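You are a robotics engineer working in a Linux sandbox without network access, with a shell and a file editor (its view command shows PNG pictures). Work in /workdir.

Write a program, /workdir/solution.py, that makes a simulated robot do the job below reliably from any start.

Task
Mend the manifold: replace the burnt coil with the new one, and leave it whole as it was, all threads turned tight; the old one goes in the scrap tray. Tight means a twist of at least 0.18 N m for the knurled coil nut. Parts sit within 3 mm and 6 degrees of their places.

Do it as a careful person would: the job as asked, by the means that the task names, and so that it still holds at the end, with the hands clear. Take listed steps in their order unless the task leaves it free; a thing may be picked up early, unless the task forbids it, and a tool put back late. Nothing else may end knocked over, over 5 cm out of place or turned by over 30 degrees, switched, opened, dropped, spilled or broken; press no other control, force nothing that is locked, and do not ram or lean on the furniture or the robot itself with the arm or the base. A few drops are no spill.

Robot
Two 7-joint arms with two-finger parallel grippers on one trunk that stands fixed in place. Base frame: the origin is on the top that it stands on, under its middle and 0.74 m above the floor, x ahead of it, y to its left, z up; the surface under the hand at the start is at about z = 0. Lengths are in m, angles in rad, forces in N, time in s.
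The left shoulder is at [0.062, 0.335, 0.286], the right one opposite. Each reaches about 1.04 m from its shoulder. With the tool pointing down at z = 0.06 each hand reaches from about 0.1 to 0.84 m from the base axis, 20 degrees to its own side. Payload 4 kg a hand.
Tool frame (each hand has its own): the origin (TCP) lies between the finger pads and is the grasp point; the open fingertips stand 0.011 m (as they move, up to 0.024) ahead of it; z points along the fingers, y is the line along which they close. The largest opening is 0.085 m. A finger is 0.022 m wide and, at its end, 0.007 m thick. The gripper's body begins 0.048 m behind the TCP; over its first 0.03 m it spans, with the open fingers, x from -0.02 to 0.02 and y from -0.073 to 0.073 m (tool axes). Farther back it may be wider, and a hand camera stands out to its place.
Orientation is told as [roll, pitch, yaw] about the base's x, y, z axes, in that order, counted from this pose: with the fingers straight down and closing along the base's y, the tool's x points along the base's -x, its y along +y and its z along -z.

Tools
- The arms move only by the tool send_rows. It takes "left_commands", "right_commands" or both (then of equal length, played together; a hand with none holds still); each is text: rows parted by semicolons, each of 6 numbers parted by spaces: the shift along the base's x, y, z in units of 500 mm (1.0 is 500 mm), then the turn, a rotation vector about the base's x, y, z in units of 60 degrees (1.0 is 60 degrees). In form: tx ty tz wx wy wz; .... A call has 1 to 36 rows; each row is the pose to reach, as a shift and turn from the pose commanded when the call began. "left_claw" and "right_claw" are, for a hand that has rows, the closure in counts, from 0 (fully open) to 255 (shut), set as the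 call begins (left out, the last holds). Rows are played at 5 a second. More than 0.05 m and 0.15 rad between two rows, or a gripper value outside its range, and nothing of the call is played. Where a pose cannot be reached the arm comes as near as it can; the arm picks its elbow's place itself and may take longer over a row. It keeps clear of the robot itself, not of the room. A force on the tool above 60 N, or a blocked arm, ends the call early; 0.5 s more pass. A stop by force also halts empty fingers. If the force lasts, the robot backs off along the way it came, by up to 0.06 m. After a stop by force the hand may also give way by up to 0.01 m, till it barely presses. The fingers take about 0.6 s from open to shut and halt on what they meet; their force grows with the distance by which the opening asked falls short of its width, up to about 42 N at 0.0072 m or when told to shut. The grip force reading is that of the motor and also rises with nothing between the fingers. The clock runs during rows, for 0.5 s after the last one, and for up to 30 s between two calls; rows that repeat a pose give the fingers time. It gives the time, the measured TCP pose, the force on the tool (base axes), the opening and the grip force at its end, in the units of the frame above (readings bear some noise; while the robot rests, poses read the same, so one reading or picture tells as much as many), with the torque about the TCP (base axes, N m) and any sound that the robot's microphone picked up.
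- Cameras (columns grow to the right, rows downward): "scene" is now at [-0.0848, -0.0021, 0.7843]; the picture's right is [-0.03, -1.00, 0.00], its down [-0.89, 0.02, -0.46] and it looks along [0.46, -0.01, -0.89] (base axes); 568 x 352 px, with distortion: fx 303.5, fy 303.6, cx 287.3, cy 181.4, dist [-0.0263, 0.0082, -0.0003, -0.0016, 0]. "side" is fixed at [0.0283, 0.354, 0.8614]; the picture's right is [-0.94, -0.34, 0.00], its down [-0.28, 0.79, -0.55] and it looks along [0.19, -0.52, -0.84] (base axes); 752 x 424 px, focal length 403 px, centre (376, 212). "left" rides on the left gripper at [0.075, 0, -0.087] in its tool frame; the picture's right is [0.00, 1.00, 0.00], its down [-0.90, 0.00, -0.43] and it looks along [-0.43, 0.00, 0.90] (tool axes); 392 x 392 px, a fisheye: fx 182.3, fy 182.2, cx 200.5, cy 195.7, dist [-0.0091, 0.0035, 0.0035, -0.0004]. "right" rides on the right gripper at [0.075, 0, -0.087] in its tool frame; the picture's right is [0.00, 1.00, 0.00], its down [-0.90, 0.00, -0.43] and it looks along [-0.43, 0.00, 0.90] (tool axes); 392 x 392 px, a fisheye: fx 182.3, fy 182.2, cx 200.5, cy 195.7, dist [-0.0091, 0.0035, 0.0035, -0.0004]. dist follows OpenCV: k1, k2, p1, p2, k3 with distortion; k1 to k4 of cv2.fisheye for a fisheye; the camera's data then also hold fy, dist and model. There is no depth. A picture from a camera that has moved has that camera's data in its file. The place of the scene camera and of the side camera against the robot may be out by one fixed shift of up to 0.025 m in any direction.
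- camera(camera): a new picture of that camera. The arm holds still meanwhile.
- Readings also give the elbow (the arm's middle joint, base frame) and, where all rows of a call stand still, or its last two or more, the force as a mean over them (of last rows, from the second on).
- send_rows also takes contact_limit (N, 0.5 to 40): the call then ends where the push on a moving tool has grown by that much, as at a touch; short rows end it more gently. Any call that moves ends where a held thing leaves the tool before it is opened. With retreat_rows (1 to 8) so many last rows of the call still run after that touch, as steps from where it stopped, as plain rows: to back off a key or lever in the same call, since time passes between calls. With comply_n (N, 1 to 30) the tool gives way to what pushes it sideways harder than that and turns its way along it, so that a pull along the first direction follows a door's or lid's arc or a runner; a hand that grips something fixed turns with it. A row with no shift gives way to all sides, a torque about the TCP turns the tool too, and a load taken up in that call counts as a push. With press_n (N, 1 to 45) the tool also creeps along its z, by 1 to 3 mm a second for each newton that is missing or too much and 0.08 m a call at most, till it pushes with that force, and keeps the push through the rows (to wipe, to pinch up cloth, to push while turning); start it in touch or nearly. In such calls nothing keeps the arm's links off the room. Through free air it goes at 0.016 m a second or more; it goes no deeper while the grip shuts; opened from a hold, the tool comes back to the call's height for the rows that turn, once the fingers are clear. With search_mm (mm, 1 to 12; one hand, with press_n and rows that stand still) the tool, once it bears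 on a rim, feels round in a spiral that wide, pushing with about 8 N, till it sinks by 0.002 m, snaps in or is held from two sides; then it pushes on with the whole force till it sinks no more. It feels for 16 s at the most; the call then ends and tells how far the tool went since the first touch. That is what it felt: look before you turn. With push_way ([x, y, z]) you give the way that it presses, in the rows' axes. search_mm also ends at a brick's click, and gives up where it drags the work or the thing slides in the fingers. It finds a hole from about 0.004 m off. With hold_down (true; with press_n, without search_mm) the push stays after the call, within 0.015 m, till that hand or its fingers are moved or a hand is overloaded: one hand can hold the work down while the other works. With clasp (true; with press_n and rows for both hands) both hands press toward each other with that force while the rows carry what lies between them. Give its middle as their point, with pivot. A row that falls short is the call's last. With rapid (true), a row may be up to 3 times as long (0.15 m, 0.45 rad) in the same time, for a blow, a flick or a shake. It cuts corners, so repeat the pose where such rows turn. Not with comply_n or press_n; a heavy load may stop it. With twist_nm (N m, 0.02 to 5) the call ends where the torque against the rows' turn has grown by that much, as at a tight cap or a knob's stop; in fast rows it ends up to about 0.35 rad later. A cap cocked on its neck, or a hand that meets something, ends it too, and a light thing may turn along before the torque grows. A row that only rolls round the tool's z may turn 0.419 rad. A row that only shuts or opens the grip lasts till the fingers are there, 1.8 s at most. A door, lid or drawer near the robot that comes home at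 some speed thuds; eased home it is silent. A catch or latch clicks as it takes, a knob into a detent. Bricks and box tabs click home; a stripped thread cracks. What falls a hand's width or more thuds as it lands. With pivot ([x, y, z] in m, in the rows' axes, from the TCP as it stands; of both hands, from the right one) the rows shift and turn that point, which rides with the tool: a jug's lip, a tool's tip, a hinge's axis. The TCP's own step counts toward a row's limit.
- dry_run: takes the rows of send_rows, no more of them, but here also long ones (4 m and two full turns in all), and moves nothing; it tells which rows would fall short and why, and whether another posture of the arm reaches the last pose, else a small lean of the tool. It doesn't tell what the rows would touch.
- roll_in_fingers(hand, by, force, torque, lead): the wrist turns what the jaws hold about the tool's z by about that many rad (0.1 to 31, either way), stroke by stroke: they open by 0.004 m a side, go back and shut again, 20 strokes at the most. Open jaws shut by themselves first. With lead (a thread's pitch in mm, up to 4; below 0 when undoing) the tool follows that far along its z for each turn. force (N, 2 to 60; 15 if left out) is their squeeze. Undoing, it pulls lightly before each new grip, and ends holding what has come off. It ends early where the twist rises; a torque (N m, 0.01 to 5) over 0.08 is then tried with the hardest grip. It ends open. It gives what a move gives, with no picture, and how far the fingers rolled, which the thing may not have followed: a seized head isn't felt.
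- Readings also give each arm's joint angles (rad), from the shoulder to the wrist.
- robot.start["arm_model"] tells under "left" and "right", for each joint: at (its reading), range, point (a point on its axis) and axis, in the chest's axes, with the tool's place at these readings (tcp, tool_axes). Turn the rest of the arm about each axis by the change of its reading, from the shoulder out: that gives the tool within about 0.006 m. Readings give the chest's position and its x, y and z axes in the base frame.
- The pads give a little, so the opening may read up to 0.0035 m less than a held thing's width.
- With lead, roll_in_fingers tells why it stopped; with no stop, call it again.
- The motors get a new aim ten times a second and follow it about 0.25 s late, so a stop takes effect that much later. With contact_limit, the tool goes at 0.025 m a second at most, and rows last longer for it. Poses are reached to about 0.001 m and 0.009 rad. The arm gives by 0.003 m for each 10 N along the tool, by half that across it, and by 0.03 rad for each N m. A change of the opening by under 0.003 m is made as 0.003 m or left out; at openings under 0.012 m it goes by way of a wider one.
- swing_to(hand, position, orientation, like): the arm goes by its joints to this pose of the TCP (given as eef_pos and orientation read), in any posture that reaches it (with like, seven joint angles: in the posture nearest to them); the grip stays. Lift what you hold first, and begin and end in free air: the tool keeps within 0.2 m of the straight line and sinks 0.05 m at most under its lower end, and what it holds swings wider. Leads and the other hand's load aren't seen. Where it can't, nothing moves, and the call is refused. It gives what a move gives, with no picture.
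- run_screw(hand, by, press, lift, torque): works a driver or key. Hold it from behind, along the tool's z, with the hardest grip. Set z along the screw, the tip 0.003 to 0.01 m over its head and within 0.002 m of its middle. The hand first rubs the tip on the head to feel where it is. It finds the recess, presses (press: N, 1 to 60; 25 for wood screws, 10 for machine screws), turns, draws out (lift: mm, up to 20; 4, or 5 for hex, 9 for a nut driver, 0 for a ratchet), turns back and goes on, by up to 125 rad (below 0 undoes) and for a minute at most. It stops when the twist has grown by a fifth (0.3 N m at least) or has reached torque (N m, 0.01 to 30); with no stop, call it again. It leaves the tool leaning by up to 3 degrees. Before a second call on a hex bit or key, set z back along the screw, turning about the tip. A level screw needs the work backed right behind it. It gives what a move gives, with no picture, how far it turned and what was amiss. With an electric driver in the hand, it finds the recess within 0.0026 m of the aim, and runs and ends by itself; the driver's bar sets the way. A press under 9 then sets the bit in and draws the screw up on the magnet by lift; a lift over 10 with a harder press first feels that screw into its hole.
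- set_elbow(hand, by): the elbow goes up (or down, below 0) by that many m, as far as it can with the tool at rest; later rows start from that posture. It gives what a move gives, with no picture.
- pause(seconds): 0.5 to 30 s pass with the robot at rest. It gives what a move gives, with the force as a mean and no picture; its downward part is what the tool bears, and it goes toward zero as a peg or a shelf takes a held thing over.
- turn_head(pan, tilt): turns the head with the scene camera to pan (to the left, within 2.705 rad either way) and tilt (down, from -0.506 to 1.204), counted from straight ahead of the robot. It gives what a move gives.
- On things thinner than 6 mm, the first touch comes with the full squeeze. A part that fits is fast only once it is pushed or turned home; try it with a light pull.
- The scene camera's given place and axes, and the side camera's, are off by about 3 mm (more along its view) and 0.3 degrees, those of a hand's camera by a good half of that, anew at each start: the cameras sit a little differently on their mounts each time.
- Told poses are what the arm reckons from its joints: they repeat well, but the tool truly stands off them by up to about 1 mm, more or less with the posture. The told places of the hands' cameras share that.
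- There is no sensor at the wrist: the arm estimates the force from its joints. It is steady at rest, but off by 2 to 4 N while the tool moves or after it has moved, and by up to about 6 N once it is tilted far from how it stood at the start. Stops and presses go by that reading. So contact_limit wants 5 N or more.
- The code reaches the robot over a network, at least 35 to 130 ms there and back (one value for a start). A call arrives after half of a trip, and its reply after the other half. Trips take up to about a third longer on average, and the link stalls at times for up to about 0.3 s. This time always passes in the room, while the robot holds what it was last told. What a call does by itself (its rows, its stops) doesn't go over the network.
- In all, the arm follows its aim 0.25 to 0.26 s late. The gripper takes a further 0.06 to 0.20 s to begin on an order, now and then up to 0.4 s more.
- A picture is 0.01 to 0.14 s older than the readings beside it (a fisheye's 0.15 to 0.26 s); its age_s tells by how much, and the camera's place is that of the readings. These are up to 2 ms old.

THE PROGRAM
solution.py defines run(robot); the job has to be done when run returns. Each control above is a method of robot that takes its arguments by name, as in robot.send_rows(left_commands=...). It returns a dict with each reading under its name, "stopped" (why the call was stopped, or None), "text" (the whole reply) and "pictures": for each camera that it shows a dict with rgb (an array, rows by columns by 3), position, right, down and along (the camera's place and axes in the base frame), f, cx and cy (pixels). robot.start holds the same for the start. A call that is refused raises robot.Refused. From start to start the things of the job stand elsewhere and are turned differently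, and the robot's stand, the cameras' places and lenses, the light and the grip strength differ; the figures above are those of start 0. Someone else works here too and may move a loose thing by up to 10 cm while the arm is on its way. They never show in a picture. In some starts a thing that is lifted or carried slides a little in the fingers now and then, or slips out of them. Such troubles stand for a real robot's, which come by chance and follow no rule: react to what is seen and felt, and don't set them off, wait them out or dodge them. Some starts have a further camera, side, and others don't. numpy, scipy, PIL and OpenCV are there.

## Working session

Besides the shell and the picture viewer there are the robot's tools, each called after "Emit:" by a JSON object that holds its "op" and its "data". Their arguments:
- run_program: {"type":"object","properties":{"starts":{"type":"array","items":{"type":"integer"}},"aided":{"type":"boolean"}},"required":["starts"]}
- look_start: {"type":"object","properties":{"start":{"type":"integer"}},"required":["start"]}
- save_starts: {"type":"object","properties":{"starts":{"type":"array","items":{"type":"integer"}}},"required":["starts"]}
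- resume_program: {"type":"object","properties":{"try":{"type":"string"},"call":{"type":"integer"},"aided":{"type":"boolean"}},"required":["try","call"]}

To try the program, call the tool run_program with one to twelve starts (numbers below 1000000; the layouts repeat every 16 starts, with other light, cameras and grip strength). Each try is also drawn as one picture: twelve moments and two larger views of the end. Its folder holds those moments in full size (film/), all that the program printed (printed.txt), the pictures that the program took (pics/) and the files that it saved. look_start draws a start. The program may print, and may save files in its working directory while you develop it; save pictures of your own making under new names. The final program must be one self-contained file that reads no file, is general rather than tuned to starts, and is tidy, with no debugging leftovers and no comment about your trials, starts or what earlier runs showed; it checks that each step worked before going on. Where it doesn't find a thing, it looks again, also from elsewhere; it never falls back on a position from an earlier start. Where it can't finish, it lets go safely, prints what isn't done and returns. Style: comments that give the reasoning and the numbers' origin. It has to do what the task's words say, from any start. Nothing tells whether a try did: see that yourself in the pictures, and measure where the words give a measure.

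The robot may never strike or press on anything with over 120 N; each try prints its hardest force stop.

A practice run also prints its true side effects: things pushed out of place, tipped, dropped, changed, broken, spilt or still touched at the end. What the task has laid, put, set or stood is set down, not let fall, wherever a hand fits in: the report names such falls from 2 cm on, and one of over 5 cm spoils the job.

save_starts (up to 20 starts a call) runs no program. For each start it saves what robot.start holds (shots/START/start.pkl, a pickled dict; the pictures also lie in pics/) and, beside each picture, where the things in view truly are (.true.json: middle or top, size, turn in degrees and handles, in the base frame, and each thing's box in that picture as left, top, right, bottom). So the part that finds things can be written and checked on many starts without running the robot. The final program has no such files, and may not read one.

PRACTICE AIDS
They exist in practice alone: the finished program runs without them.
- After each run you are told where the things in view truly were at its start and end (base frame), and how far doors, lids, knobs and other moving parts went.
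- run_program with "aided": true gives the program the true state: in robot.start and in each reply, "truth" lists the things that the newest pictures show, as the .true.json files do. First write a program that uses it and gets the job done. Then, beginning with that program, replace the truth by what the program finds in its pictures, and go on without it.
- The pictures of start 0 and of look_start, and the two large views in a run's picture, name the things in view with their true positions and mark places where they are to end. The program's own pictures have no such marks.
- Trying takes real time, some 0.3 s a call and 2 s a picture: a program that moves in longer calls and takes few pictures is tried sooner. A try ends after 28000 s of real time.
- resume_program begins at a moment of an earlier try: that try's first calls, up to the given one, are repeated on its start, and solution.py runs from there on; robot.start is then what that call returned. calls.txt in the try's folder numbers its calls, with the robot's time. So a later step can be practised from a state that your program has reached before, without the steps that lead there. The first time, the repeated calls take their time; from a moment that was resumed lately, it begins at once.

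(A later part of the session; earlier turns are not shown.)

```bash
cd /workdir && sed -n 1000,1380p solution.py
```

```text
                return path
            if hopeless or reached >= len(path):
                return None
        return None

    def travel(self, arm, goal):
        path = self.route(arm, goal)
        if path is None:  # the elbow drifts sideways as the hand turns, which may be in the way
            arm.raise_elbow()
            path = self.route(arm, goal)
        if path is None:
            raise Setback(f"the {arm.side} hand finds no way")
        arm.play(path)

    # ------------------------------------------------------------ finding things

    def look_round(self, arm, target, count, height=0.075):
        """Views of a place from different sides, from as near as the hand can get."""
        self.use(arm)
        if abs(arm.read("joint angles")[2]) > 0.8:
            arm.raise_elbow()
        if arm.read("grip_width") < 0.08:
            arm.grip(0.085)
        heights = self.room.heights(0.012)
        hand = Shape(hand_solids(0.085), 0.05)
        choices = []
        for offset, yaw in itertools.product(lattice(0.1, 0.05), np.arange(12) * np.pi / 6):
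            at = tool(target + offset + Z * height, yaw)
            at = shifted(at, Z * max(0.0, 0.012 - clearance(heights, at, arm.outline())))
            eye = placed(at, CAMERA)
            sight = (target - eye) @ at[:3, :3] @ CAMERA_AXIS / norm(target - eye)
            hidden = hand.cast(at, eye, target + lattice(0.012, 0.024))[0].min() < 1
            if sight > 0.7 and not hidden and arm.likely(at):
                choices.append((at, eye, 12 * norm(at[:3, 3] - target) + 20 * arm.strain(at[:3, 3])))
        views = []

        def cost(choice):
            at, eye, far = choice
            sides = [(e - target)[:2] / max(norm((e - target)[:2]), 0.06) for e in (eye, *(v.eye for v in views))]
            alike = max([-0.4] + [sides[0] @ side for side in sides[1:]])
            return far + 2 * alike + 0.15 * abs(arm.wrist(at)[3] - arm.wrist(arm.aim)[3]) - norm(sides[0])

        for _ in range(count):
            choices.sort(key=cost)
            for at, _, _ in choices[:40]:
                del choices[0]
                path = self.route(arm, at)
                if path:
                    arm.play(path)
                    views.append(arm.look())
                    break
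        if not views:
            raise Setback("there is no place to look from")
        return views

    def survey(self):
        """See from above what is where, and choose the arm that is to work at the manifold."""
        for arm in self.arms:
            if not arm.parked and arm.aim[2, 3] < 0.4:
                arm.rise(0.42 - arm.aim[2, 3])
        arm = self.use(self.arms[0])
        arm.swing(0.38, -0.9 * arm.sign)
        arm.grip(0)  # shut fingers hide least
        views = []
        for y in (0.12, -0.2):
            self.travel(arm, tool((0.27, y, 0.34), np.pi))
            views.append(arm.look())
        for thing in self.room.things:
            thing.lose()
        for thing in (self.manifold, self.tray):
            self.sight(thing, views, thing.last, 0.8)
        self.room.survey(views)
        if self.manifold.at is None:
            self.locate(self.manifold)
        for part in (self.burnt, self.nut, self.elbow):
            part.at, part.mounted, part.sure = self.seat(part), True, True
        self.coil.last = self.manifold.at[:3, 3]  # it is laid out beside it
        self.sight(self.coil, views, self.coil.last, 0.42)
        places = [self.stem()] * 3 + [thing.at[:3, 3] for thing in (self.tray, self.coil) if thing.at is not None]
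        self.worker = min(self.arms, key=lambda arm: sum(map(arm.strain, places)))
        self.locate(self.manifold, self.worker)
        return True

    def sight(self, thing, views, middle, radius):
        """Take the likeliest match in distant views for the thing, and keep the next two as leads."""
        where = norm((GRID - middle)[..., :2], axis=-1) < radius
        if thing in self.parts:  # the leaflet is full of pictures of them
            where &= self.room.tall < 0.06
        thing.at, *thing.leads = thing.sightings(views, self.room.screens(thing), where)[:3] or [None]

    def guesses(self, thing):
        """Where a thing may be: where it was, then what looks like it round there, then all over the table."""
        tried = []
        for middle in (None, thing.last * [1, 1, 0], *(np.array([0.25, y, 0.0]) for y in (0.0, 0.4, -0.4))):
            if middle is not None:
                self.sight(thing, self.look_round(self.arms_for(middle)[0], middle, 2, height=0.24), middle, 0.4)
            for guess in [thing.at, *thing.leads]:
                if guess is not None and all(apart(guess, other)[0] > 0.012 for other in tried):
                    tried += [] if thing.sure else [guess]
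                    yield guess
            thing.at = None

    def locate(self, thing, with_arm=None):
        """Find a thing's exact pose, or raise a setback. Returns the close views of it.

        A camera's first close look is at the manifold or the tray, from four sides, to measure its mounting.
        """
        if thing in self.parts and self.off_stem(thing.last if thing.at is None else thing.at[:3, 3]) < 0.03:
            views = self.locate(self.manifold)
            if self.identify(thing, self.seat(thing), views):
                return views
            thing.lose()
        for guess in self.guesses(thing):
            thing.at = guess  # the hand keeps clear of it
            if thing is self.manifold:
                target = placed(guess, np.array([-STEM, 0, 95]) * MM)
            else:
                target = guess[:3, 3]
            arm = with_arm or self.arms_for(target)[0]
            if not arm.measured and thing in self.parts:
                large = [other for other in (self.tray, self.manifold) if other.at is not None]
                self.locate(min(large, key=lambda other: arm.strain(other.at[:3, 3]), default=self.manifold), arm)
            views = self.look_round(arm, target, 2 if arm.measured else 4)
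            trim = arm.trim
            if not arm.measured:
                guess, trim = thing.measure_camera(guess, views, self.room.screens(thing))
            if thing in self.parts and self.tray.at is not None and apart(self.tray.at, guess)[0] < 0.13:
                self.tray.sure = self.identify(self.tray, self.tray.at, views)  # it may have been pushed
            if self.identify(thing, guess, views):
                arm.trim, arm.measured = trim, True
                self.jolted |= thing is self.manifold and arm is not self.worker  # the arms differ by a mm or two
                return views
            print(f"The {thing.name} isn't at {guess[:2, 3].round(2)}.")
            thing.at, thing.sure = None, False
        raise Setback(f"the {thing.name} isn't to be seen")

    def identify(self, thing, guess, views):
        """Take a thing's pose from close views, if they show it."""
        at = thing.recognise(guess, views, self.room.screens(thing))
        if at is None or thing in self.parts and self.floats(thing, at):
            return False
        thing.at, thing.last, thing.sure, thing.leads = at, at[:3, 3], True, []
        self.close_ups = views
        if thing is self.manifold:
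            self.jolted = False
            for part in self.parts:  # what is on the stem has moved with it
                if part.at is not None and part.mounted:
                    part.at = shifted(part.at, (self.stem() - part.at[:3, 3]) * [1, 1, 0])
        elif thing in self.parts:
            thing.mounted = self.off_stem(at[:3, 3]) < 0.006 and at[2, 3] > 0.05
            if thing.mounted and abs(at[2, 2]) > 0.95:  # the stem holds it straight
                height = thing.seat if abs(at[2, 3] - thing.seat) < 0.002 else at[2, 3]
                thing.at = pose(self.stem() + Z * height, levelled(at)[:3, :3])
            if thing is self.elbow and abs(at[2, 2]) < 0.2:  # it has rolled onto its spout, but its body is round
                thing.at = at = levelled(at)
            # Heights are good to 2 mm or so, so what is nearly on the ground is on it.
            above = thing.shape.foot(at) - TRAY_FLOOR * MM * self.in_tray(at)
            if above < 0.004:
                thing.at = shifted(at, -Z * above)
        return True

    def floats(self, part, at):
        """Whether a pose rests on nothing, like those that match the leaflet. The board is 8 mm thick."""
        corners = placed(at, part.shape.corners)
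        on_board = part is not self.nut or self.room.heights(0.02, part)[cells(at[:3, 3])] == Room.CLUTTER
        return (corners[:, 2].min() > (0.014 if on_board else 0.005)
                and all(shape.distance(there, corners) > 0.01 for shape, there in self.room.screens(part)))

    def confirm(self, thing, view, within):
        """A last look before the hand closes in, since someone may have moved the thing meanwhile."""
        at, share = thing.match(thing.at, [view], self.room.screens(thing))
        if norm((at - thing.at)[:2, 3]) > within or share < 0.2:
            self.jolted |= thing is self.manifold
            self.tray.sure &= thing is not self.tray
            raise Setback(f"the {thing.name} isn't where it was")

    def stem(self):
        return placed(self.manifold.at, -X * STEM * MM)

    def off_stem(self, place):
        return norm((place - self.stem())[:2])

    def seat(self, part):
        return pose(self.stem() + Z * part.seat, self.manifold.at[:3, :3])

    # ------------------------------------------------------------ handling parts

    def dip(self, at, grip, floor):
        """How far a hand that grips there must be raised to stay 1 mm above the floor."""
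        return max(0.0, floor + 0.001 - placed(at, hand_outline(round(grip.width, 3)))[:, 2].min())

    def missed(self, arm, at):
        """A cost for gripping in a way that has just failed, so that the next try differs."""
        return 0.5 * sum(other is arm and apart(at, miss)[1] < 0.2 for other, miss in self.misses)

    def grips(self, arm, part, lying, grips):
        """Those of the grips that there is room for with the part lying so, with their costs."""
        for grip in grips:
            at = lying @ grip.at
            if lean(at) > STEEPEST or abs(at[2, 1]) > 0.5 or not arm.likely(at):
                continue
            dip = self.dip(at, grip, part.shape.foot(lying))
            cost = (lean(at) ** 2 + 0.3 * (not grip.home) + 0.05 * abs(arm.wrist(at)[3] - arm.wrist(arm.aim)[3])
                    + self.missed(arm, at))
            # Next to another thing the jaws open less, or grip higher up or off the middle.
            ways = []
            sides = dict.fromkeys((0, grip.play, -grip.play))
            for gap, rise, side in itertools.product((GAP, GAP / 2), sorted({dip, dip + grip.play}), sides):
                if rise < 0.008:
                    there = shifted(at, Z * rise) @ pose(X * side)
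                    way = grip._replace(at=inv(lying) @ there, gap=gap)
                    space = self.room.space(part, there, way)
                    if space > -0.002:
                        extra = 20 * (GAP - gap) + 50 * (rise + abs(side)) + 150 * max(0, 0.004 - space)
                        ways.append((cost + extra, way))
                    if space > 0.004:
                        break
            yield from sorted(ways, key=lambda entry: entry[0])[:1]

    def stances(self, part, grip):
        """The ways that a part so held can be stood down, with costs: as it lies, or turned towards upright."""
        across = grip.at[:3, 1]
        # Let go on an edge, short of a quarter turn, a part settles the rest of the way. The elbow is
        # slim, so it must be nearer upright, even if a fingertip is down before it.
        shorts, most = ((0, 0.26), 0.012) if part is self.elbow else ((0, 0.26, 0.45), 0.005)
        if part is self.nut and abs(part.at[2, 2]) > 0.7:
            shorts = (0,)  # it goes onto its rim, where it topples at 0.44 rad
        for quarter, short in ((0, 0), *itertools.product((1, -1), shorts)):
            rest = levelled(part.at @ pose(axes=rot(across * quarter * np.pi / 2)))
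            if part in (self.coil, self.elbow) and tilt(rest) < 0.1:
                rest = self.manifold.at  # turned as it will be fitted
            elif part is not self.burnt and tilt(rest) > 0.1 and not quarter:
                rest = turned(rest, Z)  # it is no nearer upright, but lying another way it may allow other grips
            at = rest @ pose(axes=rot(-across * quarter * short))
            hand = at @ grip.at
            drop = self.dip(hand, grip, part.shape.foot(at))
            if lean(hand) < STEEPEST and drop < most:
                wrong = abs(quarter) if part is self.burnt else 2 * tilt(rest)
                yield wrong + lean(hand) ** 2 + 2 * short + 40 * drop, at[:3, :3]

    def spots(self, part, arms):
        """Bare places near the part, in good reach of these arms, away from tall things and the robot."""
        heights = self.room.heights(0.004, part)
        free, open_ = (ndimage.distance_transform_edt(heights <= low) * CELL for low in (0, 0.06))
        cost = (norm(GRID - part.at[:3, 3], axis=-1) + 8 * (0.06 - free).clip(0) + 2 * (0.12 - open_).clip(0)
                + 3 * (0.15 - GRID[..., 0]).clip(0) + 5 * sum(arm.strain(GRID) for arm in arms))
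        cost[free < 0.03] = np.inf
        spots = []
        while len(spots) < 5 and np.isfinite(cost.min()):
            spots.append(GRID[np.unravel_index(cost.argmin(), cost.shape)])
            cost[norm(GRID - spots[-1], axis=-1) < 0.05] = np.inf
        return spots

    def leads_on(self, arm, part, lying):
        """Whether a part left lying so allows its next grip: for the stem, or to turn it a quarter nearer upright."""
        def gain(grip):  # when the hand leans as far the other way, `up` is mirrored about its axis
            up, axis = lying[2, :3], grip.at[:3, 2]
            return 2 * (axis @ up) * axis[2] - 2 * up[2]

        upright = tilt(lying) < 0.1
        if part is self.burnt or upright and arm is not self.worker:
            return True
        grips = part.fitting_grips if upright else [grip for grip in part.grips if gain(grip) > 0.8]
        grips = cheapest_first(self.grips(arm, part, lying, grips))
        return any(self.within_reach(arm, lying @ grip.at) for grip in grips[:2])

    def place_for(self, arm, part, grip, spots):
        """The best pose at one of the spots that the arm can stand the part in, or None."""
        grip = grip._replace(gap=max(GAP, RELEASE - grip.width))
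        places = []
        for (cost, axes), (rank, spot), yaw in itertools.product(self.stances(part, grip), enumerate(spots), yaws(12)):
            at = pose(spot, yaw @ axes)
            places.append((cost + 0.25 * rank + 0.3 * norm(rotvec(yaw)),
                           shifted(at, Z * (spot[2] - part.shape.foot(at)))))

        def fits(at):
            hand = shifted(at @ grip.at, Z * (0.003 + self.dip(at @ grip.at, grip, part.shape.foot(at))))
            return (arm.likely(hand) and self.room.space(part, hand, grip) > 0.002
                    and self.leads_on(arm, part, levelled(at)))

        for at in itertools.islice(filter(fits, cheapest_first(places)), 20):
            if self.route(arm, shifted(at @ grip.at, Z * HOVER), shifted(at @ grip.at, -Z * 0.012)):
                return at
        return None

    def within_reach(self, arm, at):
        return self.route(arm, backed(at), at, shifted(at, Z * HOVER)) is not None

    def pick(self, arm, part, grip):
        """Grip the part and lift it clear."""
        self.misses.append((arm, part.at @ grip.at))
        arm.grip(grip.width + grip.gap)
        self.travel(arm, backed(part.at @ grip.at))
        view = arm.look()
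        self.confirm(part, view, within=0.004)
        if not part.mounted:
            at = fit(part.shape, part.at, [*self.close_ups, view], LEVEL, self.room.screens(part))
            part.at = shifted(at, Z * (part.at - at)[2, 3])
        self.jolted |= part.mounted
        part.home = False
        if arm.go(part.at @ grip.at, contact_limit=10):
            raise Setback(f"the fingers met something on their way round the {part.name}")
        arm.settle()
        # The jaws centre the part between them; across that, it stays where it is.
        held = shifted(inv(grip.at), placed(inv(arm.at), arm.aim[:3, 3]) * [1, 0, 1])
        if part is self.nut and part.mounted:
            self.unscrew(arm)
        else:
            arm.grip(0)
        width = arm.read("grip_width")
        if abs(width - grip.width) > (0.003 if grip.home else 0.008):
            raise Setback(f"the jaws read {width} m on the {part.name}")
        arm.hold = Hold(part, held, width)
        self.lift(arm)
        self.misses = []

    def lift(self, arm):
        """Raise what is held off the ground, or off the stem."""
        part, start = arm.hold.part, arm.aim
        part.at = arm.at @ arm.hold.at
        rise = STEM_TOP * MM + 0.008 - part.shape.foot(part.at) if self.off_stem(part.at[:3, 3]) < 0.01 else 0.0
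        if arm.go(shifted(start, Z * max(rise, 0.012)), step=0.005, contact_limit=1.5 * part.push):
            arm.go(start, step=0.005, contact_limit=10)
            self.let_go(arm)
            raise Setback(f"the {part.name} doesn't come free")
        part.at, part.mounted = arm.at @ arm.hold.at, False

    def let_go(self, arm):
        opening = arm.read("grip_width") + GAP
        if arm.hold:
            part = arm.hold.part
            part.at = arm.at @ arm.hold.at
            part.mounted = self.off_stem(part.at[:3, 3]) < 0.006
            arm.hold, opening = None, max(opening, RELEASE)
        arm.grip(opening)
        arm.rise()

    def put(self, arm, place):
        """Lower what is held until it touches down, and let go."""
        part, goal = arm.hold.part, place @ inv(arm.hold.at)
        self.travel(arm, shifted(goal, Z * HOVER))
        part.at = arm.at @ arm.hold.at
        if self.in_tray(place):
            self.confirm(self.tray, arm.look(), within=0.008)
        if arm.go(shifted(goal, Z * (SLIDE + 0.003)), contact_limit=8):
            self.room.bare[norm(GRID - place[:3, 3] * [1, 1, 0], axis=-1) < 0.05] = False
            raise Setback(f"something is in the way of the {part.name}")
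        if not arm.go(shifted(goal, -Z * 0.012), step=0.002, contact_limit=6):
            raise Setback(f"the {part.name} found no ground")
        self.let_go(arm)
        part.at, part.home = levelled(place), part is self.burnt and self.in_tray(place)

    def plan(self, arm, part, spots):
        """A grip and a place at one of the spots, or None. A fallen part is to end nearer upright, if it can."""
        grips = [(cost + min((stance for stance, _ in self.stances(part, grip)), default=9), grip)
                 for cost, grip in self.grips(arm, part, part.at, part.home_grips if part.mounted else part.grips)]
        others = []
        for grip in cheapest_first(grips)[:30]:
            if len(others) < 6 and self.within_reach(self.use(arm), part.at @ grip.at):
                place = self.place_for(arm, part, grip, spots)
                if place is None:
                    continue
                if part is self.burnt or tilt(place) < max(0.5, tilt(part.at) - 0.5):
                    return grip, place
                others.append((grip, place))
        return others[0] if others else None

    def shift(self, part, next_arm, spots=()):
        """Move a part to one of the spots or, failing that, to a bare place in reach of the next arm."""
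        arms = [self.worker] if part.mounted else self.arms_for(part.at[:3, 3], *spots[:1])
        choices = [(arm, spots) for arm in arms if any(arm.strain(spot) < 0.1 for spot in spots)]
        for arm, spots in choices + [(arm, self.spots(part, [arm, next_arm])) for arm in arms]:
            if plan := self.plan(arm, part, spots):
                grip, place = plan
                unscrewed = part is self.nut and part.mounted  # which leaves the hand turned another way
                self.pick(arm, part, grip)
                better = self.place_for(arm, part, grip, spots) if unscrewed else None
                return self.put(arm, place if better is None else better)
        raise Setback(f"no hand can get at the {part.name}")

    def recover(self):
```

```bash
cd /workdir && sed -n 1380,1660p solution.py
```

```text
    def recover(self):
        """After a setback: stand down what is still held, and get the fingers clear."""
        for arm in (arm for arm in self.arms if not arm.parked):
            hold, width = arm.hold, arm.read("grip_width")
            if hold and (width < hold.width - 0.005 or "left the tool" in arm.readings["text"]):
                print(f"The {hold.part.name} has slipped out of the fingers.")
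                hold.part.at, hold.part.mounted = arm.at @ hold.at, False
                hold.part.lose()
                arm.hold, self.jolted = None, True
                self.let_go(arm)  # the jaws may have shut on the stem
            elif hold and self.setbacks > 3:  # no good place was to be had, so it goes straight down
                arm.go_towards(shifted(arm.aim, -Z * arm.aim[2, 3]), step=0.004, contact_limit=6)
                self.let_go(arm)
            elif hold:
                self.lift(arm)
                place = self.place_for(arm, hold.part, Grip(inv(hold.at), width), self.spots(hold.part, [arm]))
                if place is None:
                    raise Setback(f"there is no place for the {hold.part.name}")
                self.put(arm, place)
            elif arm.aim[2, 3] < 0.16:
                self.let_go(arm)
            if lean(arm.aim) > 0.1:  # a leaning hand may leave the arm with little room to move
                arm.go_towards(tool(arm.aim[:3, 3] + Z * 0.06, yaw_and_tip(arm.aim)[0]))
        self.setbacks = 0

    # ------------------------------------------------------------ the nut

    def sweep(self, arm):
        """How far the hand can turn where it is, clockwise and anticlockwise from above."""
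        roll, limits = arm.wrist(arm.aim)[3], []
        for end in arm.ROLL:
            angles = np.linspace(0, end - roll, 30)
            reached, _ = arm.reachable([turned(arm.aim, Z * angle) for angle in angles])
            limits.append(angles[-1] if reached == len(angles) else angles[max(0, reached - 3)])
        if limits[1] - limits[0] < 1:
            raise Setback("the hand has no room to turn")
        return limits

    def turn(self, arm, start, angle, height, rate, **options):
        """Turn the hand about the stem to that angle from `start`, rising or sinking to that height."""
        def angle_of(at):
            return arm.wrist(at)[3] - arm.wrist(start)[3]

        before = np.array([angle_of(arm.aim), arm.aim[2, 3]])
        count = max(1, int(np.ceil(abs(angle - before[0]) / rate)))
        stopped = arm.play([pose((*start[:2, 3], z), rot(Z * a) @ start[:3, :3])
                            for a, z in np.linspace(before, (angle, height), count + 1)], **options)
        return angle_of(arm.aim), stopped

    def grip_loose_nut(self, arm, height):
        """A nut that doesn't follow the thread is upside down, and lies on the coil. Grip it there."""
        arm.grip(LOOSE)
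        arm.go(shifted(arm.aim, Z * (height - arm.aim[2, 3])), contact_limit=10)
        arm.grip(0)
        arm.hold = Hold(self.nut, inv(arm.at) @ self.seat(self.nut) @ FLIPS[0], arm.read("grip_width"))

    def unscrew(self, arm):
        """Undo the nut stroke by stroke, following the thread. Ends holding it, free on the thread's end."""
        start = arm.aim
        low, high = self.sweep(arm)
        height = start[2, 3]
        top = max(height, height - self.nut.at[2, 3] + self.nut.seat + THREAD)
        left = 2 * np.pi * (THREAD / PITCH + 0.4)
        while left > 0:
            arm.grip(LOOSE)
            self.turn(arm, start, low, height, 0.38)
            arm.settle()
            arm.grip(0)
            if arm.read("grip_width") < 0.015:  # the jaws are on the stem: the nut hasn't risen with them
                self.grip_loose_nut(arm, start[2, 3])
                raise Setback("the nut isn't on the thread")
            stroke = min(high - low, left)
            height = min(top, height + stroke / (2 * np.pi) * PITCH)
            self.turn(arm, start, low + stroke, height, 0.28)
            left -= stroke

    def try_twist(self, arm, axis, by):
        """Turn a gripped nut on by that angle and let it go. Returns the twist that it bore.

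        The torque reading wanders with the posture, but not while the arm rests, so what it loses as
        the jaws open is that twist. The pads slip at 0.25 to 0.4 N m, which spares the thread.
        """
        arm.play([swung(arm.aim, axis, -angle) for angle in np.linspace(0, by, 5)[1:]])
        loaded = arm.read("torque")[2]
        arm.grip(LOOSE)
        return loaded - arm.read("torque")[2]

    def tighten(self, arm, start):
        """Run the nut down from the thread's end, where `start` grips it, until its twist counts as tight."""
        arm.grip(LOOSE)  # it settles square on the thread, however it sat in the fingers
        arm.go(start)
        low, high = self.sweep(arm)
        turns, twists = 0.0, [0.0]

        def height(turns):
            return start[2, 3] - min(turns * PITCH, THREAD - 0.001)

        while turns < THREAD / PITCH + 3:
            angle, _ = self.turn(arm, start, high, height(turns), 0.38)
            arm.settle()
            arm.grip(0)
            end = low + 0.3
            if not turns:  # a light push starts the thread
                reached, _ = self.turn(arm, start, end, height(0), 0.14, press_n=4, twist_nm=0.3)
            else:
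                reached, _ = self.turn(arm, start, end, height(turns + (angle - end) / (2 * np.pi)), 0.2, twist_nm=0.3)
            twists.append(self.try_twist(arm, start[:3, 3], 0.25))
            turns += (angle - reached + 0.25) / (2 * np.pi)
            # One such measure may be 0.1 N m off, so it takes two in a row.
            if min(twists[-2:]) > TIGHT and turns > THREAD / PITCH - 1.5:
                print(f"The nut is home after {turns:.1f} turns and bears {twists[-2]:.2f}, then {twists[-1]:.2f} N m.")
                return
        self.grip_loose_nut(arm, start[2, 3] - THREAD)
        raise Setback("the nut doesn't come tight")

    # ------------------------------------------------------------ the steps
    # Each looks first, returns True if it finds its work done, and otherwise does the next bit of it.

    def take_off(self, part):
        self.locate(part)
        if part.mounted:
            self.shift(part, self.worker)
        return True

    def in_tray(self, at):
        return self.tray.at is not None and all(abs(placed(inv(self.tray.at), at[:3, 3])) < (0.055, 0.045, 0.034))

    def scrap(self):
        if not self.tray.sure:
            self.locate(self.tray)
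        self.locate(self.burnt)
        if self.burnt.home and self.in_tray(self.burnt.at):
            return self.tray.sure
        spots = sorted((lattice(1, 1) * [25, 15, 0] + Z * TRAY_FLOOR) * MM, key=norm)
        self.shift(self.burnt, self.arms_for(self.tray.at[:3, 3])[0], placed(self.tray.at, np.array(spots)))
        return False

    def refit(self, part):
        if self.jolted and not part.mounted:
            self.locate(self.manifold)
        self.locate(part)
        if part.home and part.mounted:
            shift, turn = apart(part.at, self.seat(part))
            if shift < 0.002 and (part.round or turn < np.radians(4.5)):
                return True
        if part.mounted or not self.mount(part):
            self.shift(part, self.worker)
        return False

    def refit_nut(self):
        """A nut that fails to go on may have turned the coil, so that is checked whenever the nut is off."""
        if self.nut.at is None:  # it has slipped, perhaps onto the stem
            self.locate(self.nut)
        return (self.nut.mounted or self.refit(self.coil)) and self.refit(self.nut)

    def mount(self, part):
        """Bring a loose part home on the stem. Returns False if it doesn't lie right for that."""
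        arm = self.worker
        if self.arms_for(part.at[:3, 3])[0] is not arm:  # only its own camera places a part well enough
            return False
        clear = STEM_TOP * MM + part.half - part.seat + SLIDE + 0.003  # this far above its seat it clears the stem

        def goal_for(held):
            goals = [self.seat(part) @ pose(axes=yaw) @ inv(held) for yaw in yaws(8 if part.round else 1)]
            for goal in sorted(filter(arm.likely, goals), key=lambda at: -arm.wrist(at)[3]):
                if lean(goal) < STEEPEST and self.route(self.use(arm), shifted(goal, Z * clear), goal):
                    return goal
            return None

        if not part.round:
            part.fitting_grips = [grip for grip in part.home_grips if goal_for(inv(grip.at)) is not None]
            if not part.fitting_grips:
                part.fitting_grips = part.home_grips
                raise Setback("the hand finds no way to the stem")
        grips = cheapest_first(self.grips(arm, part, part.at, part.fitting_grips)) if tilt(part.at) < 0.05 else []
        grip = next((grip for grip in grips if self.within_reach(self.use(arm), part.at @ grip.at)), None)
        if grip is None:
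            return False
        self.pick(arm, part, grip)
        goal = goal_for(arm.hold.at)
        if goal is None:
            raise Setback("the hand finds no way to the stem")
        self.travel(arm, shifted(goal, Z * clear))
        part.at = arm.at @ arm.hold.at
        self.confirm(self.manifold, arm.look(), within=0.002)
        arm.settle()
        self.jolted, arm.snapped = True, False
        rest = shifted(goal, Z * THREAD * part.round)
        if not arm.go(shifted(rest, -Z * 0.007), step=0.002, contact_limit=part.push) and part.round:
            arm.hold = arm.hold._replace(at=arm.hold.at @ FLIPS[0])
            raise Setback("the nut passes the thread, so it is upside down")
        # A part that catches stops 8 mm or more too high. So may a coil that has slid in the fingers:
        # if feeling round takes that no further, the next look tells which it is.
        for attempt in range(4):
            allowed = SLIDE if attempt and part is self.coil else 0.006
            if arm.snapped if part is self.elbow else arm.at[2, 3] - rest[2, 3] < allowed:
                break
            if attempt == 3:
                raise Setback(f"the {part.name} doesn't go down the stem")
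            arm.play([arm.aim] * 3, press_n=max(part.push, 8), search_mm=3)
        if part.round:
            arm.hold, part.at, part.mounted = None, self.seat(part), True
            self.tighten(arm, pose((*self.stem()[:2], rest[2, 3]), levelled(rest)[:3, :3]))
        self.let_go(arm)
        part.home = arm.snapped or part is not self.elbow
        return True

    def try_other_nut(self):
        """All threads are to be tight, so the blue coil's nut gets a stroke too, of 0.4 rad.

        Its elbow stays on: the jaws straddle that, and its spout leaves them 0.6 rad of play either way.
        """
        self.locate(self.manifold)
        nut = self.manifold.at @ pose(np.array([STEM, 0, NUT_SEAT]) * MM)
        axis, choices = nut[:3, 3], []
        for arm, grip in itertools.product(self.arms, self.nut.grips):
            at = shifted(nut @ grip.at, Z * self.dip(nut @ grip.at, grip, self.nut.shape.foot(nut)))
            ends = [swung(at, axis, angle) for angle in (0.2, -0.2)]
            if (abs(grip.at[0, 1]) > 0.99 and lean(at) < 0.6
                    and all(arm.likely(end) and self.room.space(self.manifold, end, grip) > 0 for end in ends)):
                choices.append((lean(at) + 0.2 * arm.parked + self.missed(arm, ends[0]), (arm, *ends)))
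        for arm, start, end in cheapest_first(choices):
            if self.route(self.use(arm), backed(start), start, end):
                self.misses.append((arm, start))
                arm.grip(LOOSE)
                self.travel(arm, backed(start))
                self.confirm(self.manifold, arm.look(), within=0.005)
                if arm.go(start, contact_limit=10):
                    raise Setback("the fingers met something on their way round the other nut")
                arm.settle()
                arm.grip(0)
                twist = self.try_twist(arm, axis, 0.4)
                print(f"The other nut bears {twist:.2f} N m.")
                arm.rise()
                self.misses = []
                return twist > TIGHT
        raise Setback("no hand can get at the other nut")

    def finish(self):
        for arm in self.arms:
            if not arm.parked:
                self.withdraw(arm)
        return True

    def run(self):
        steps = [("finding the things", self.survey),
                 ("taking off the elbow", lambda: self.take_off(self.elbow)),
                 ("taking off the nut", lambda: self.take_off(self.nut)),
                 ("putting the burnt coil in the scrap tray", self.scrap),
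                 ("fitting the new coil", lambda: self.refit(self.coil)),
                 ("fitting and tightening the nut", self.refit_nut),
                 ("fitting the elbow", lambda: self.refit(self.elbow)),
                 ("tightening the other nut", self.try_other_nut),
                 ("seeing that the burnt coil is still in the tray", self.scrap)]
        undone, stuck = [], False
        for name, step in steps:
            if stuck or not self.insist(step, PATIENCE):
                undone.append(name)
                # Each step builds on the one before, save those away from the stem.
                stuck = stuck or step not in (self.scrap, self.try_other_nut) or self.burnt.mounted
        self.insist(self.finish, np.inf)
        print("Not done: " + "; ".join(undone) if undone else "The manifold is mended.")

    def insist(self, step, until):
        for _ in range(20):
            if self.worker.readings["clock"] > until:
                break
            try:
                if self.setbacks:
                    self.recover()
                if step():
                    return True
            except (Setback, self.robot.Refused) as trouble:
                print(f"Setback: {trouble}")
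                self.setbacks += 1
        return False


def run(robot):
    Job(robot).run()
```

Emit:
{"op": "run_program", "data": {"starts": [400,401,402,403,404,405,406,407,408,409], "aided": false}}

```text
start 400: the program ran to its end; ended at 919 s after 701 calls; force stops 0; side effects: none; picture: runs/043_start400/film.png
truly, at the start (base frame, m): manifold base middle [0.248, -0.085, 0.052], turned -67.0 degrees; new coil middle [0.092, 0.227, 0.022], turned 87.0 degrees; blue coil middle [0.262, -0.124, 0.06], turned -67.0 degrees; knurled coil nut middle [0.232, -0.046, 0.084], turned -67.0 degrees; drain elbow middle [0.238, -0.043, 0.103], turned -67.0 degrees; knurled coil nut middle [0.264, -0.124, 0.084], turned -67.0 degrees; drain elbow middle [0.27, -0.121, 0.103], turned -67.0 degrees; burnt coil middle [0.23, -0.047, 0.06], turned -67.0 degrees; scrap top [0.221, -0.277, 0.004], turned -95.0 degrees; manifold leaflet middle [0.493, -0.056, 0.133], turned -88.0 degrees; scrap tray middle [0.221, -0.277, 0.015], turned -95.0 degrees
truly, at the end (base frame, m): manifold base middle [0.248, -0.085, 0.052], turned -68.0 degrees; new coil middle [0.231, -0.047, 0.06], turned -68.0 degrees; blue coil middle [0.262, -0.124, 0.06], turned -68.0 degrees; knurled coil nut middle [0.232, -0.046, 0.083], turned -80.0 degrees; drain elbow middle [0.238, -0.043, 0.103], turned -68.0 degrees; knurled coil nut middle [0.264, -0.124, 0.083], turned -90.0 degrees; drain elbow middle [0.27, -0.121, 0.103], turned -68.0 degrees; burnt coil middle [0.219, -0.279, 0.022], turned -67.0 degrees; scrap top [0.221, -0.277, 0.004], turned -95.0 degrees; scrap tray middle [0.221, -0.277, 0.015], turned -95.0 degrees; manifold leaflet middle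 [0.493, -0.056, 0.133], turned -88.0 degrees
Setback: it found no way there; nothing moved
Setback: the right hand finds no way
Setback: the right hand finds no way
Setback: the right hand finds no way
Setback: the right hand finds no way
Setback: the right hand finds no way
The nut is home after 6.2 turns and bears 0.37, then 0.43 N m.
The other nut bears 0.38 N m.
The manifold is mended.

start 401: the program ran to its end; ended at 714 s after 405 calls; force stops 0; side effects: none; picture: runs/043_start401/film.png
truly, at the start (base frame, m): manifold base middle [0.164, 0.083, 0.052], turned -109.0 degrees; new coil middle [0.232, 0.331, 0.026], turned -58.0 degrees; blue coil middle [0.149, 0.044, 0.06], turned -109.0 degrees; knurled coil nut middle [0.178, 0.123, 0.084], turned -109.0 degrees; drain elbow middle [0.185, 0.12, 0.103], turned -109.0 degrees; knurled coil nut middle [0.15, 0.044, 0.084], turned -109.0 degrees; drain elbow middle [0.157, 0.041, 0.103], turned -109.0 degrees; burnt coil middle [0.176, 0.123, 0.06], turned -109.0 degrees; scrap top [0.198, -0.159, 0.004], turned -101.0 degrees; manifold leaflet middle [0.466, -0.061, 0.133], turned -93.0 degrees; display bezel middle [0.319, 0.555, 0.013], turned -90.0 degrees; panel dial middle [0.279, 0.52, 0.017], turned -90.0 degrees; scrap tray middle [0.198, -0.159, 0.015], turned -101.0 degrees; trim ring middle [0.231, 0.52, 0.018], turned -90.0 degrees; panel dial rack middle [0.271, 0.555, 0.009], turned -90.0 degrees; fascia middle [0.391, 0.65, 0.02], turned -90.0 degrees
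truly, at the end (base frame, m): manifold base middle [0.164, 0.083, 0.052], turned -109.0 degrees; new coil middle [0.176, 0.123, 0.06], turned -110.0 degrees; blue coil middle [0.148, 0.044, 0.06], turned -109.0 degrees; knurled coil nut middle [0.178, 0.123, 0.083], turned -103.0 degrees; drain elbow middle [0.185, 0.121, 0.103], turned -109.0 degrees; knurled coil nut middle [0.15, 0.044, 0.083], turned -131.0 degrees; drain elbow middle [0.157, 0.041, 0.103], turned -109.0 degrees; burnt coil middle [0.201, -0.133, 0.022], turned -109.0 degrees; scrap top [0.198, -0.157, 0.004], turned -101.0 degrees; scrap tray middle [0.198, -0.157, 0.015], turned -101.0 degrees; manifold leaflet middle [0.466, -0.061, 0.133], turned -93.0 degrees
The nut is home after 6.5 turns and bears 0.25, then 0.20 N m.
The other nut bears 0.53 N m.
The manifold is mended.

start 402: the program ran to its end; ended at 882 s after 441 calls; force stops 0; side effects: none; picture: runs/043_start402/film.png
truly, at the start (base frame, m): manifold base middle [0.236, -0.311, 0.052], turned -70.0 degrees; new coil middle [0.145, -0.11, 0.026], turned -29.0 degrees; blue coil middle [0.248, -0.351, 0.06], turned -70.0 degrees; knurled coil nut middle [0.222, -0.271, 0.084], turned -70.0 degrees; drain elbow middle [0.228, -0.269, 0.103], turned -70.0 degrees; knurled coil nut middle [0.25, -0.35, 0.084], turned -70.0 degrees; drain elbow middle [0.257, -0.348, 0.103], turned -70.0 degrees; burnt coil middle [0.22, -0.272, 0.06], turned -70.0 degrees; scrap top [0.107, -0.577, 0.004], turned -69.0 degrees; manifold leaflet middle [0.486, -0.419, 0.133], turned -90.0 degrees; panel dial middle [0.279, 0.12, 0.017], turned -90.0 degrees; display bezel middle [0.319, 0.155, 0.013], turned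 -90.0 degrees
truly, at the end (base frame, m): manifold base middle [0.236, -0.311, 0.052], turned -70.0 degrees; new coil middle [0.22, -0.273, 0.06], turned -71.0 degrees; blue coil middle [0.248, -0.351, 0.06], turned -70.0 degrees; knurled coil nut middle [0.222, -0.271, 0.083], turned -96.0 degrees; drain elbow middle [0.228, -0.269, 0.103], turned -71.0 degrees; knurled coil nut middle [0.25, -0.35, 0.083], turned -92.0 degrees; drain elbow middle [0.257, -0.348, 0.103], turned -70.0 degrees; burnt coil middle [0.107, -0.576, 0.022], turned -71.0 degrees; scrap top [0.107, -0.577, 0.004], turned -69.0 degrees; scrap tray middle [0.107, -0.577, 0.015], turned -69.0 degrees
The nut is home after 6.3 turns and bears 0.50, then 0.33 N m.
The other nut bears 0.41 N m.
The manifold is mended.

start 403: the program ran to its end; ended at 781 s after 472 calls; force stops 0; side effects: none; picture: runs/043_start403/film.png
truly, at the start (base frame, m): manifold base middle [0.171, 0.043, 0.052], turned -74.0 degrees; new coil middle [0.161, 0.298, 0.026], turned 95.0 degrees; blue coil middle [0.181, 0.002, 0.06], turned -74.0 degrees; knurled coil nut middle [0.16, 0.083, 0.084], turned -74.0 degrees; drain elbow middle [0.166, 0.085, 0.103], turned -74.0 degrees; knurled coil nut middle [0.182, 0.003, 0.084], turned -74.0 degrees; drain elbow middle [0.189, 0.004, 0.103], turned -74.0 degrees; burnt coil middle [0.158, 0.083, 0.06], turned -74.0 degrees; scrap top [0.194, -0.172, 0.004], turned -121.0 degrees; manifold leaflet middle [0.487, 0.054, 0.133], turned -106.0 degrees; spare coil board middle [0.218, 0.281, 0.004], turned -54.0 degrees; scrap tray middle [0.194, -0.172, 0.015], turned -121.0 degrees; panel dial middle [0.279, 0.52, 0.017],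 turned -90.0 degrees; display bezel middle [0.319, 0.555, 0.013], turned -90.0 degrees; trim ring middle [0.231, 0.52, 0.018], turned -90.0 degrees; panel dial rack middle [0.271, 0.555, 0.009], turned -90.0 degrees
truly, at the end (base frame, m): manifold base middle [0.171, 0.043, 0.052], turned -74.0 degrees; new coil middle [0.158, 0.083, 0.06], turned -74.0 degrees; blue coil middle [0.181, 0.002, 0.06], turned -74.0 degrees; knurled coil nut middle [0.16, 0.084, 0.083], turned -77.0 degrees; drain elbow middle [0.167, 0.085, 0.103], turned -74.0 degrees; knurled coil nut middle [0.183, 0.003, 0.083], turned -96.0 degrees; drain elbow middle [0.189, 0.005, 0.103], turned -74.0 degrees; burnt coil middle [0.195, -0.173, 0.022], turned -73.0 degrees; scrap top [0.194, -0.172, 0.004], turned -121.0 degrees; scrap tray middle [0.194, -0.172, 0.015], turned -121.0 degrees; manifold leaflet middle [0.487, 0.054, 0.133], turned -106.0 degrees
The nut is home after 6.1 turns and bears 0.31, then 0.23 N m.
The other nut bears 0.48 N m.
The manifold is mended.

start 404: the program ran to its end; ended at 744 s after 420 calls; force stops 0; side effects: none; picture: runs/043_start404/film.png
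truly, at the start (base frame, m): manifold base middle [0.266, 0.08, 0.052], turned -105.0 degrees; new coil middle [0.178, 0.214, 0.02], turned 15.0 degrees; blue coil middle [0.253, 0.04, 0.06], turned -105.0 degrees; knurled coil nut middle [0.277, 0.121, 0.084], turned -105.0 degrees; drain elbow middle [0.284, 0.119, 0.103], turned -105.0 degrees; knurled coil nut middle [0.255, 0.04, 0.084], turned -105.0 degrees; drain elbow middle [0.262, 0.038, 0.103], turned -105.0 degrees; burnt coil middle [0.275, 0.121, 0.06], turned -105.0 degrees; scrap top [0.206, -0.148, 0.004], turned -74.0 degrees; manifold leaflet middle [0.501, 0.1, 0.133], turned -80.0 degrees; scrap tray middle [0.206, -0.148, 0.015], turned -74.0 degrees; spare coil board middle [0.214, 0.29, 0.004], turned -97.0 degrees
truly, at the end (base frame, m): manifold base middle [0.266, 0.08, 0.052], turned -106.0 degrees; new coil middle [0.276, 0.121, 0.06], turned -107.0 degrees; blue coil middle [0.253, 0.041, 0.06], turned -106.0 degrees; knurled coil nut middle [0.278, 0.121, 0.083], turned -6.0 degrees; drain elbow middle [0.284, 0.119, 0.103], turned -107.0 degrees; knurled coil nut middle [0.255, 0.04, 0.083], turned -128.0 degrees; drain elbow middle [0.262, 0.038, 0.103], turned -106.0 degrees; burnt coil middle [0.219, -0.145, 0.022], turned -105.0 degrees; scrap top [0.206, -0.148, 0.004], turned -74.0 degrees; scrap tray middle [0.206, -0.148, 0.015], turned -74.0 degrees
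The nut is home after 6.3 turns and bears 0.33, then 0.33 N m.
The other nut bears 0.42 N m.
The manifold is mended.

start 405: the program ran to its end; ended at 946 s after 477 calls; force stops 0; side effects: none; picture: runs/043_start405/film.png
truly, at the start (base frame, m): manifold base middle [0.261, 0.071, 0.052], turned -113.0 degrees; new coil middle [0.18, 0.276, 0.026], turned 130.0 degrees; blue coil middle [0.243, 0.033, 0.06], turned -113.0 degrees; knurled coil nut middle [0.277, 0.109, 0.084], turned -113.0 degrees; drain elbow middle [0.284, 0.107, 0.103], turned -113.0 degrees; knurled coil nut middle [0.245, 0.032, 0.084], turned -113.0 degrees; drain elbow middle [0.251, 0.029, 0.103], turned -113.0 degrees; burnt coil middle [0.275, 0.11, 0.06], turned -113.0 degrees; scrap top [0.123, -0.16, 0.004], turned -86.0 degrees; manifold leaflet middle [0.465, -0.038, 0.133], turned -91.0 degrees; spare coil board middle [0.217, 0.269, 0.004], turned -99.0 degrees; scrap tray middle [0.123, -0.16, 0.015], turned -86.0 degrees; panel dial middle [0.279, 0.52, 0.017], turned -90.0 degrees; trim ring middle [0.231, 0.52, 0.018], turned -90.0 degrees; display bezel middle [0.319, 0.555, 0.013], turned -90.0 degrees
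truly, at the end (base frame, m): manifold base middle [0.261, 0.07, 0.052], turned -113.0 degrees; new coil middle [0.275, 0.11, 0.06], turned -112.0 degrees; blue coil middle [0.243, 0.033, 0.06], turned -113.0 degrees; knurled coil nut middle [0.277, 0.109, 0.083], turned 0.0 degrees; drain elbow middle [0.284, 0.106, 0.103], turned -113.0 degrees; knurled coil nut middle [0.245, 0.032, 0.083], turned -135.0 degrees; drain elbow middle [0.251, 0.029, 0.103], turned -113.0 degrees; burnt coil middle [0.121, -0.162, 0.022], turned -111.0 degrees; scrap top [0.123, -0.16, 0.004], turned -86.0 degrees; scrap tray middle [0.123, -0.16, 0.015], turned -86.0 degrees
Setback: the burnt coil isn't where it was
The burnt coil isn't at [ 0.27 -0.11].
The nut is home after 6.1 turns and bears 0.22, then 0.25 N m.
The other nut bears 0.56 N m.
The manifold is mended.

start 406: the program ran to its end; ended at 734 s after 434 calls; force stops 0; side effects: none; picture: runs/043_start406/film.png
truly, at the start (base frame, m): manifold base middle [0.265, -0.027, 0.052], turned -84.0 degrees; new coil middle [0.238, 0.147, 0.018], turned -97.0 degrees; blue coil middle [0.267, -0.069, 0.06], turned -84.0 degrees; knurled coil nut middle [0.26, 0.015, 0.084], turned -84.0 degrees; drain elbow middle [0.267, 0.016, 0.103], turned -84.0 degrees; knurled coil nut middle [0.269, -0.069, 0.084], turned -84.0 degrees; drain elbow middle [0.276, -0.068, 0.103], turned -84.0 degrees; burnt coil middle [0.258, 0.015, 0.06], turned -84.0 degrees; scrap top [0.209, -0.249, 0.004], turned -93.0 degrees; manifold leaflet middle [0.493, -0.006, 0.133], turned -94.0 degrees; scrap tray middle [0.209, -0.249, 0.015], turned -93.0 degrees
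truly, at the end (base frame, m): manifold base middle [0.264, -0.027, 0.052], turned -84.0 degrees; new coil middle [0.258, 0.015, 0.06], turned -84.0 degrees; blue coil middle [0.267, -0.069, 0.06], turned -84.0 degrees; knurled coil nut middle [0.26, 0.015, 0.083], turned 29.0 degrees; drain elbow middle [0.267, 0.016, 0.103], turned -84.0 degrees; knurled coil nut middle [0.269, -0.068, 0.083], turned -106.0 degrees; drain elbow middle [0.276, -0.068, 0.103], turned -84.0 degrees; burnt coil middle [0.208, -0.249, 0.022], turned -84.0 degrees; scrap top [0.209, -0.249, 0.004], turned -93.0 degrees; scrap tray middle [0.209, -0.249, 0.015], turned -93.0 degrees
The nut is home after 6.1 turns and bears 0.23, then 0.22 N m.
The other nut bears 0.56 N m.
The manifold is mended.

start 407: the program ran to its end; ended at 1166 s after 696 calls; force stops 0; side effects: none; picture: runs/043_start407/film.png
truly, at the start (base frame, m): manifold base middle [0.228, -0.33, 0.052], turned -54.0 degrees; new coil middle [0.139, -0.153, 0.026], turned -142.0 degrees; blue coil middle [0.252, -0.365, 0.06], turned -54.0 degrees; knurled coil nut middle [0.203, -0.296, 0.084], turned -54.0 degrees; drain elbow middle [0.209, -0.292, 0.103], turned -54.0 degrees; knurled coil nut middle [0.253, -0.364, 0.084], turned -54.0 degrees; drain elbow middle [0.259, -0.36, 0.103], turned -54.0 degrees; burnt coil middle [0.202, -0.298, 0.06], turned -54.0 degrees; scrap top [0.165, -0.583, 0.004], turned -60.0 degrees; manifold leaflet middle [0.492, -0.263, 0.133], turned -106.0 degrees; scrap tray middle [0.165, -0.583, 0.015], turned -60.0 degrees; panel dial middle [0.279, 0.12, 0.017], turned -90.0 degrees; display bezel middle [0.319, 0.155, 0.013], turned -90.0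 degrees
truly, at the end (base frame, m): manifold base middle [0.228, -0.33, 0.052], turned -54.0 degrees; new coil middle [0.202, -0.297, 0.06], turned -54.0 degrees; blue coil middle [0.251, -0.365, 0.06], turned -54.0 degrees; knurled coil nut middle [0.203, -0.296, 0.083], turned -19.0 degrees; drain elbow middle [0.209, -0.292, 0.103], turned -53.0 degrees; knurled coil nut middle [0.253, -0.364, 0.083], turned -76.0 degrees; drain elbow middle [0.259, -0.36, 0.103], turned -54.0 degrees; burnt coil middle [0.166, -0.586, 0.022], turned -47.0 degrees; scrap top [0.165, -0.583, 0.004], turned -60.0 degrees; scrap tray middle [0.165, -0.583, 0.015], turned -60.0 degrees
Setback: the held thing left the tool
The elbow has slipped out of the fingers.
Setback: the burnt coil isn't where it was
The burnt coil isn't at [ 0.3  -0.06].
Setback: the held thing left the tool
The nut has slipped out of the fingers.
The nut is home after 6.3 turns and bears 0.28, then 0.23 N m.
The other nut bears 0.45 N m.
The manifold is mended.

start 408: the program ran to its end; ended at 693 s after 405 calls; force stops 0; side effects: none; picture: runs/043_start408/film.png
truly, at the start (base frame, m): manifold base middle [0.218, -0.032, 0.052], turned -54.0 degrees; new coil middle [0.176, 0.16, 0.026], turned 69.0 degrees; blue coil middle [0.241, -0.067, 0.06], turned -54.0 degrees; knurled coil nut middle [0.194, 0.003, 0.084], turned -54.0 degrees; drain elbow middle [0.2, 0.007, 0.103], turned -54.0 degrees; knurled coil nut middle [0.243, -0.066, 0.084], turned -54.0 degrees; drain elbow middle [0.249, -0.062, 0.103], turned -54.0 degrees; burnt coil middle [0.192, 0.001, 0.06], turned -54.0 degrees; scrap top [0.23, -0.259, 0.004], turned -112.0 degrees; manifold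 leaflet middle [0.442, -0.054, 0.133], turned -90.0 degrees; scrap tray middle [0.23, -0.259, 0.015], turned -112.0 degrees
truly, at the end (base frame, m): manifold base middle [0.218, -0.031, 0.052], turned -54.0 degrees; new coil middle [0.193, 0.001, 0.06], turned -54.0 degrees; blue coil middle [0.241, -0.067, 0.06], turned -54.0 degrees; knurled coil nut middle [0.194, 0.003, 0.083], turned -39.0 degrees; drain elbow middle [0.2, 0.007, 0.103], turned -54.0 degrees; knurled coil nut middle [0.243, -0.065, 0.083], turned -77.0 degrees; drain elbow middle [0.249, -0.061, 0.103], turned -54.0 degrees; burnt coil middle [0.23, -0.261, 0.022], turned -54.0 degrees; scrap top [0.23, -0.259, 0.004], turned -112.0 degrees; scrap tray middle [0.23, -0.259, 0.015], turned -112.0 degrees; manifold leaflet middle [0.442, -0.054, 0.133], turned -90.0 degrees
The nut is home after 6.2 turns and bears 0.36, then 0.29 N m.
The other nut bears 0.47 N m.
The manifold is mended.

start 409: the program ran to its end; ended at 966 s after 558 calls; force stops 0; side effects: none; picture: runs/043_start409/film.png
truly, at the start (base frame, m): manifold base middle [0.218, -0.352, 0.052], turned -80.0 degrees; new coil middle [0.064, -0.239, 0.022], turned 106.0 degrees; blue coil middle [0.224, -0.394, 0.06], turned -80.0 degrees; knurled coil nut middle [0.211, -0.311, 0.084], turned -80.0 degrees; drain elbow middle [0.218, -0.31, 0.103], turned -80.0 degrees; knurled coil nut middle [0.226, -0.394, 0.084], turned -80.0 degrees; drain elbow middle [0.233, -0.392, 0.103], turned -80.0 degrees; burnt coil middle [0.209, -0.311, 0.06], turned -80.0 degrees; scrap top [0.097, -0.565, 0.004], turned -125.0 degrees; manifold leaflet middle [0.443, -0.481, 0.133], turned -92.0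 degrees; scrap tray middle [0.097, -0.565, 0.015], turned -125.0 degrees; display bezel middle [0.269, 0.105, 0.013], turned -90.0 degrees; panel dial middle [0.229, 0.07, 0.017], turned -90.0 degrees
truly, at the end (base frame, m): manifold base middle [0.218, -0.352, 0.052], turned -80.0 degrees; new coil middle [0.209, -0.312, 0.06], turned -80.0 degrees; blue coil middle [0.224, -0.394, 0.06], turned -80.0 degrees; knurled coil nut middle [0.211, -0.311, 0.083], turned 5.0 degrees; drain elbow middle [0.218, -0.31, 0.103], turned -80.0 degrees; knurled coil nut middle [0.226, -0.394, 0.083], turned -102.0 degrees; drain elbow middle [0.233, -0.392, 0.103], turned -80.0 degrees; burnt coil middle [0.108, -0.574, 0.022], turned -80.0 degrees; scrap top [0.097, -0.565, 0.004], turned -125.0 degrees; scrap tray middle [0.097, -0.565, 0.015], turned -125.0 degrees; manifold leaflet middle [0.443, -0.481, 0.133], turned -92.0 degrees
The nut is home after 6.8 turns and bears 0.19, then 0.42 N m.
The elbow isn't at [ 0.26 -0.17].
The other nut bears 0.47 N m.
The manifold is mended.
```

```bash
cd /workdir && ls runs/043_start400 && grep -n -i -E "swing|refus|set_elbow" runs/043_start400/calls.txt | cut -c1-260 | head -40; wc -l runs/043_start400/calls.txt
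```

```text
calls.txt
film
film.png
pics
printed.txt
solution.py
5:5 12.5 s swing_to
6:6 20.4 s swing_to
18:18 51.9 s swing_to
19:19 58.8 s swing_to
126:126 260.1 s swing_to
127:127 267.0 s swing_to
147:147 306.8 s swing_to
148:148 313.7 s swing_to
188:188 370.3 s swing_to
189:189 377.2 s swing_to
220:220 439.5 s swing_to
221:221 446.4 s swing_to
307:307 499.8 s set_elbow
335:335 503.5 s set_elbow
355:355 506.9 s set_elbow
375:375 510.2 s set_elbow
454:454 545.6 s set_elbow
523:523 604.8 s set_elbow
618:618 797.3 s set_elbow
657:657 841.3 s set_elbow
689:689 884.1 s swing_to
690:690 891.0 s swing_to
700 runs/043_start400/calls.txt
```

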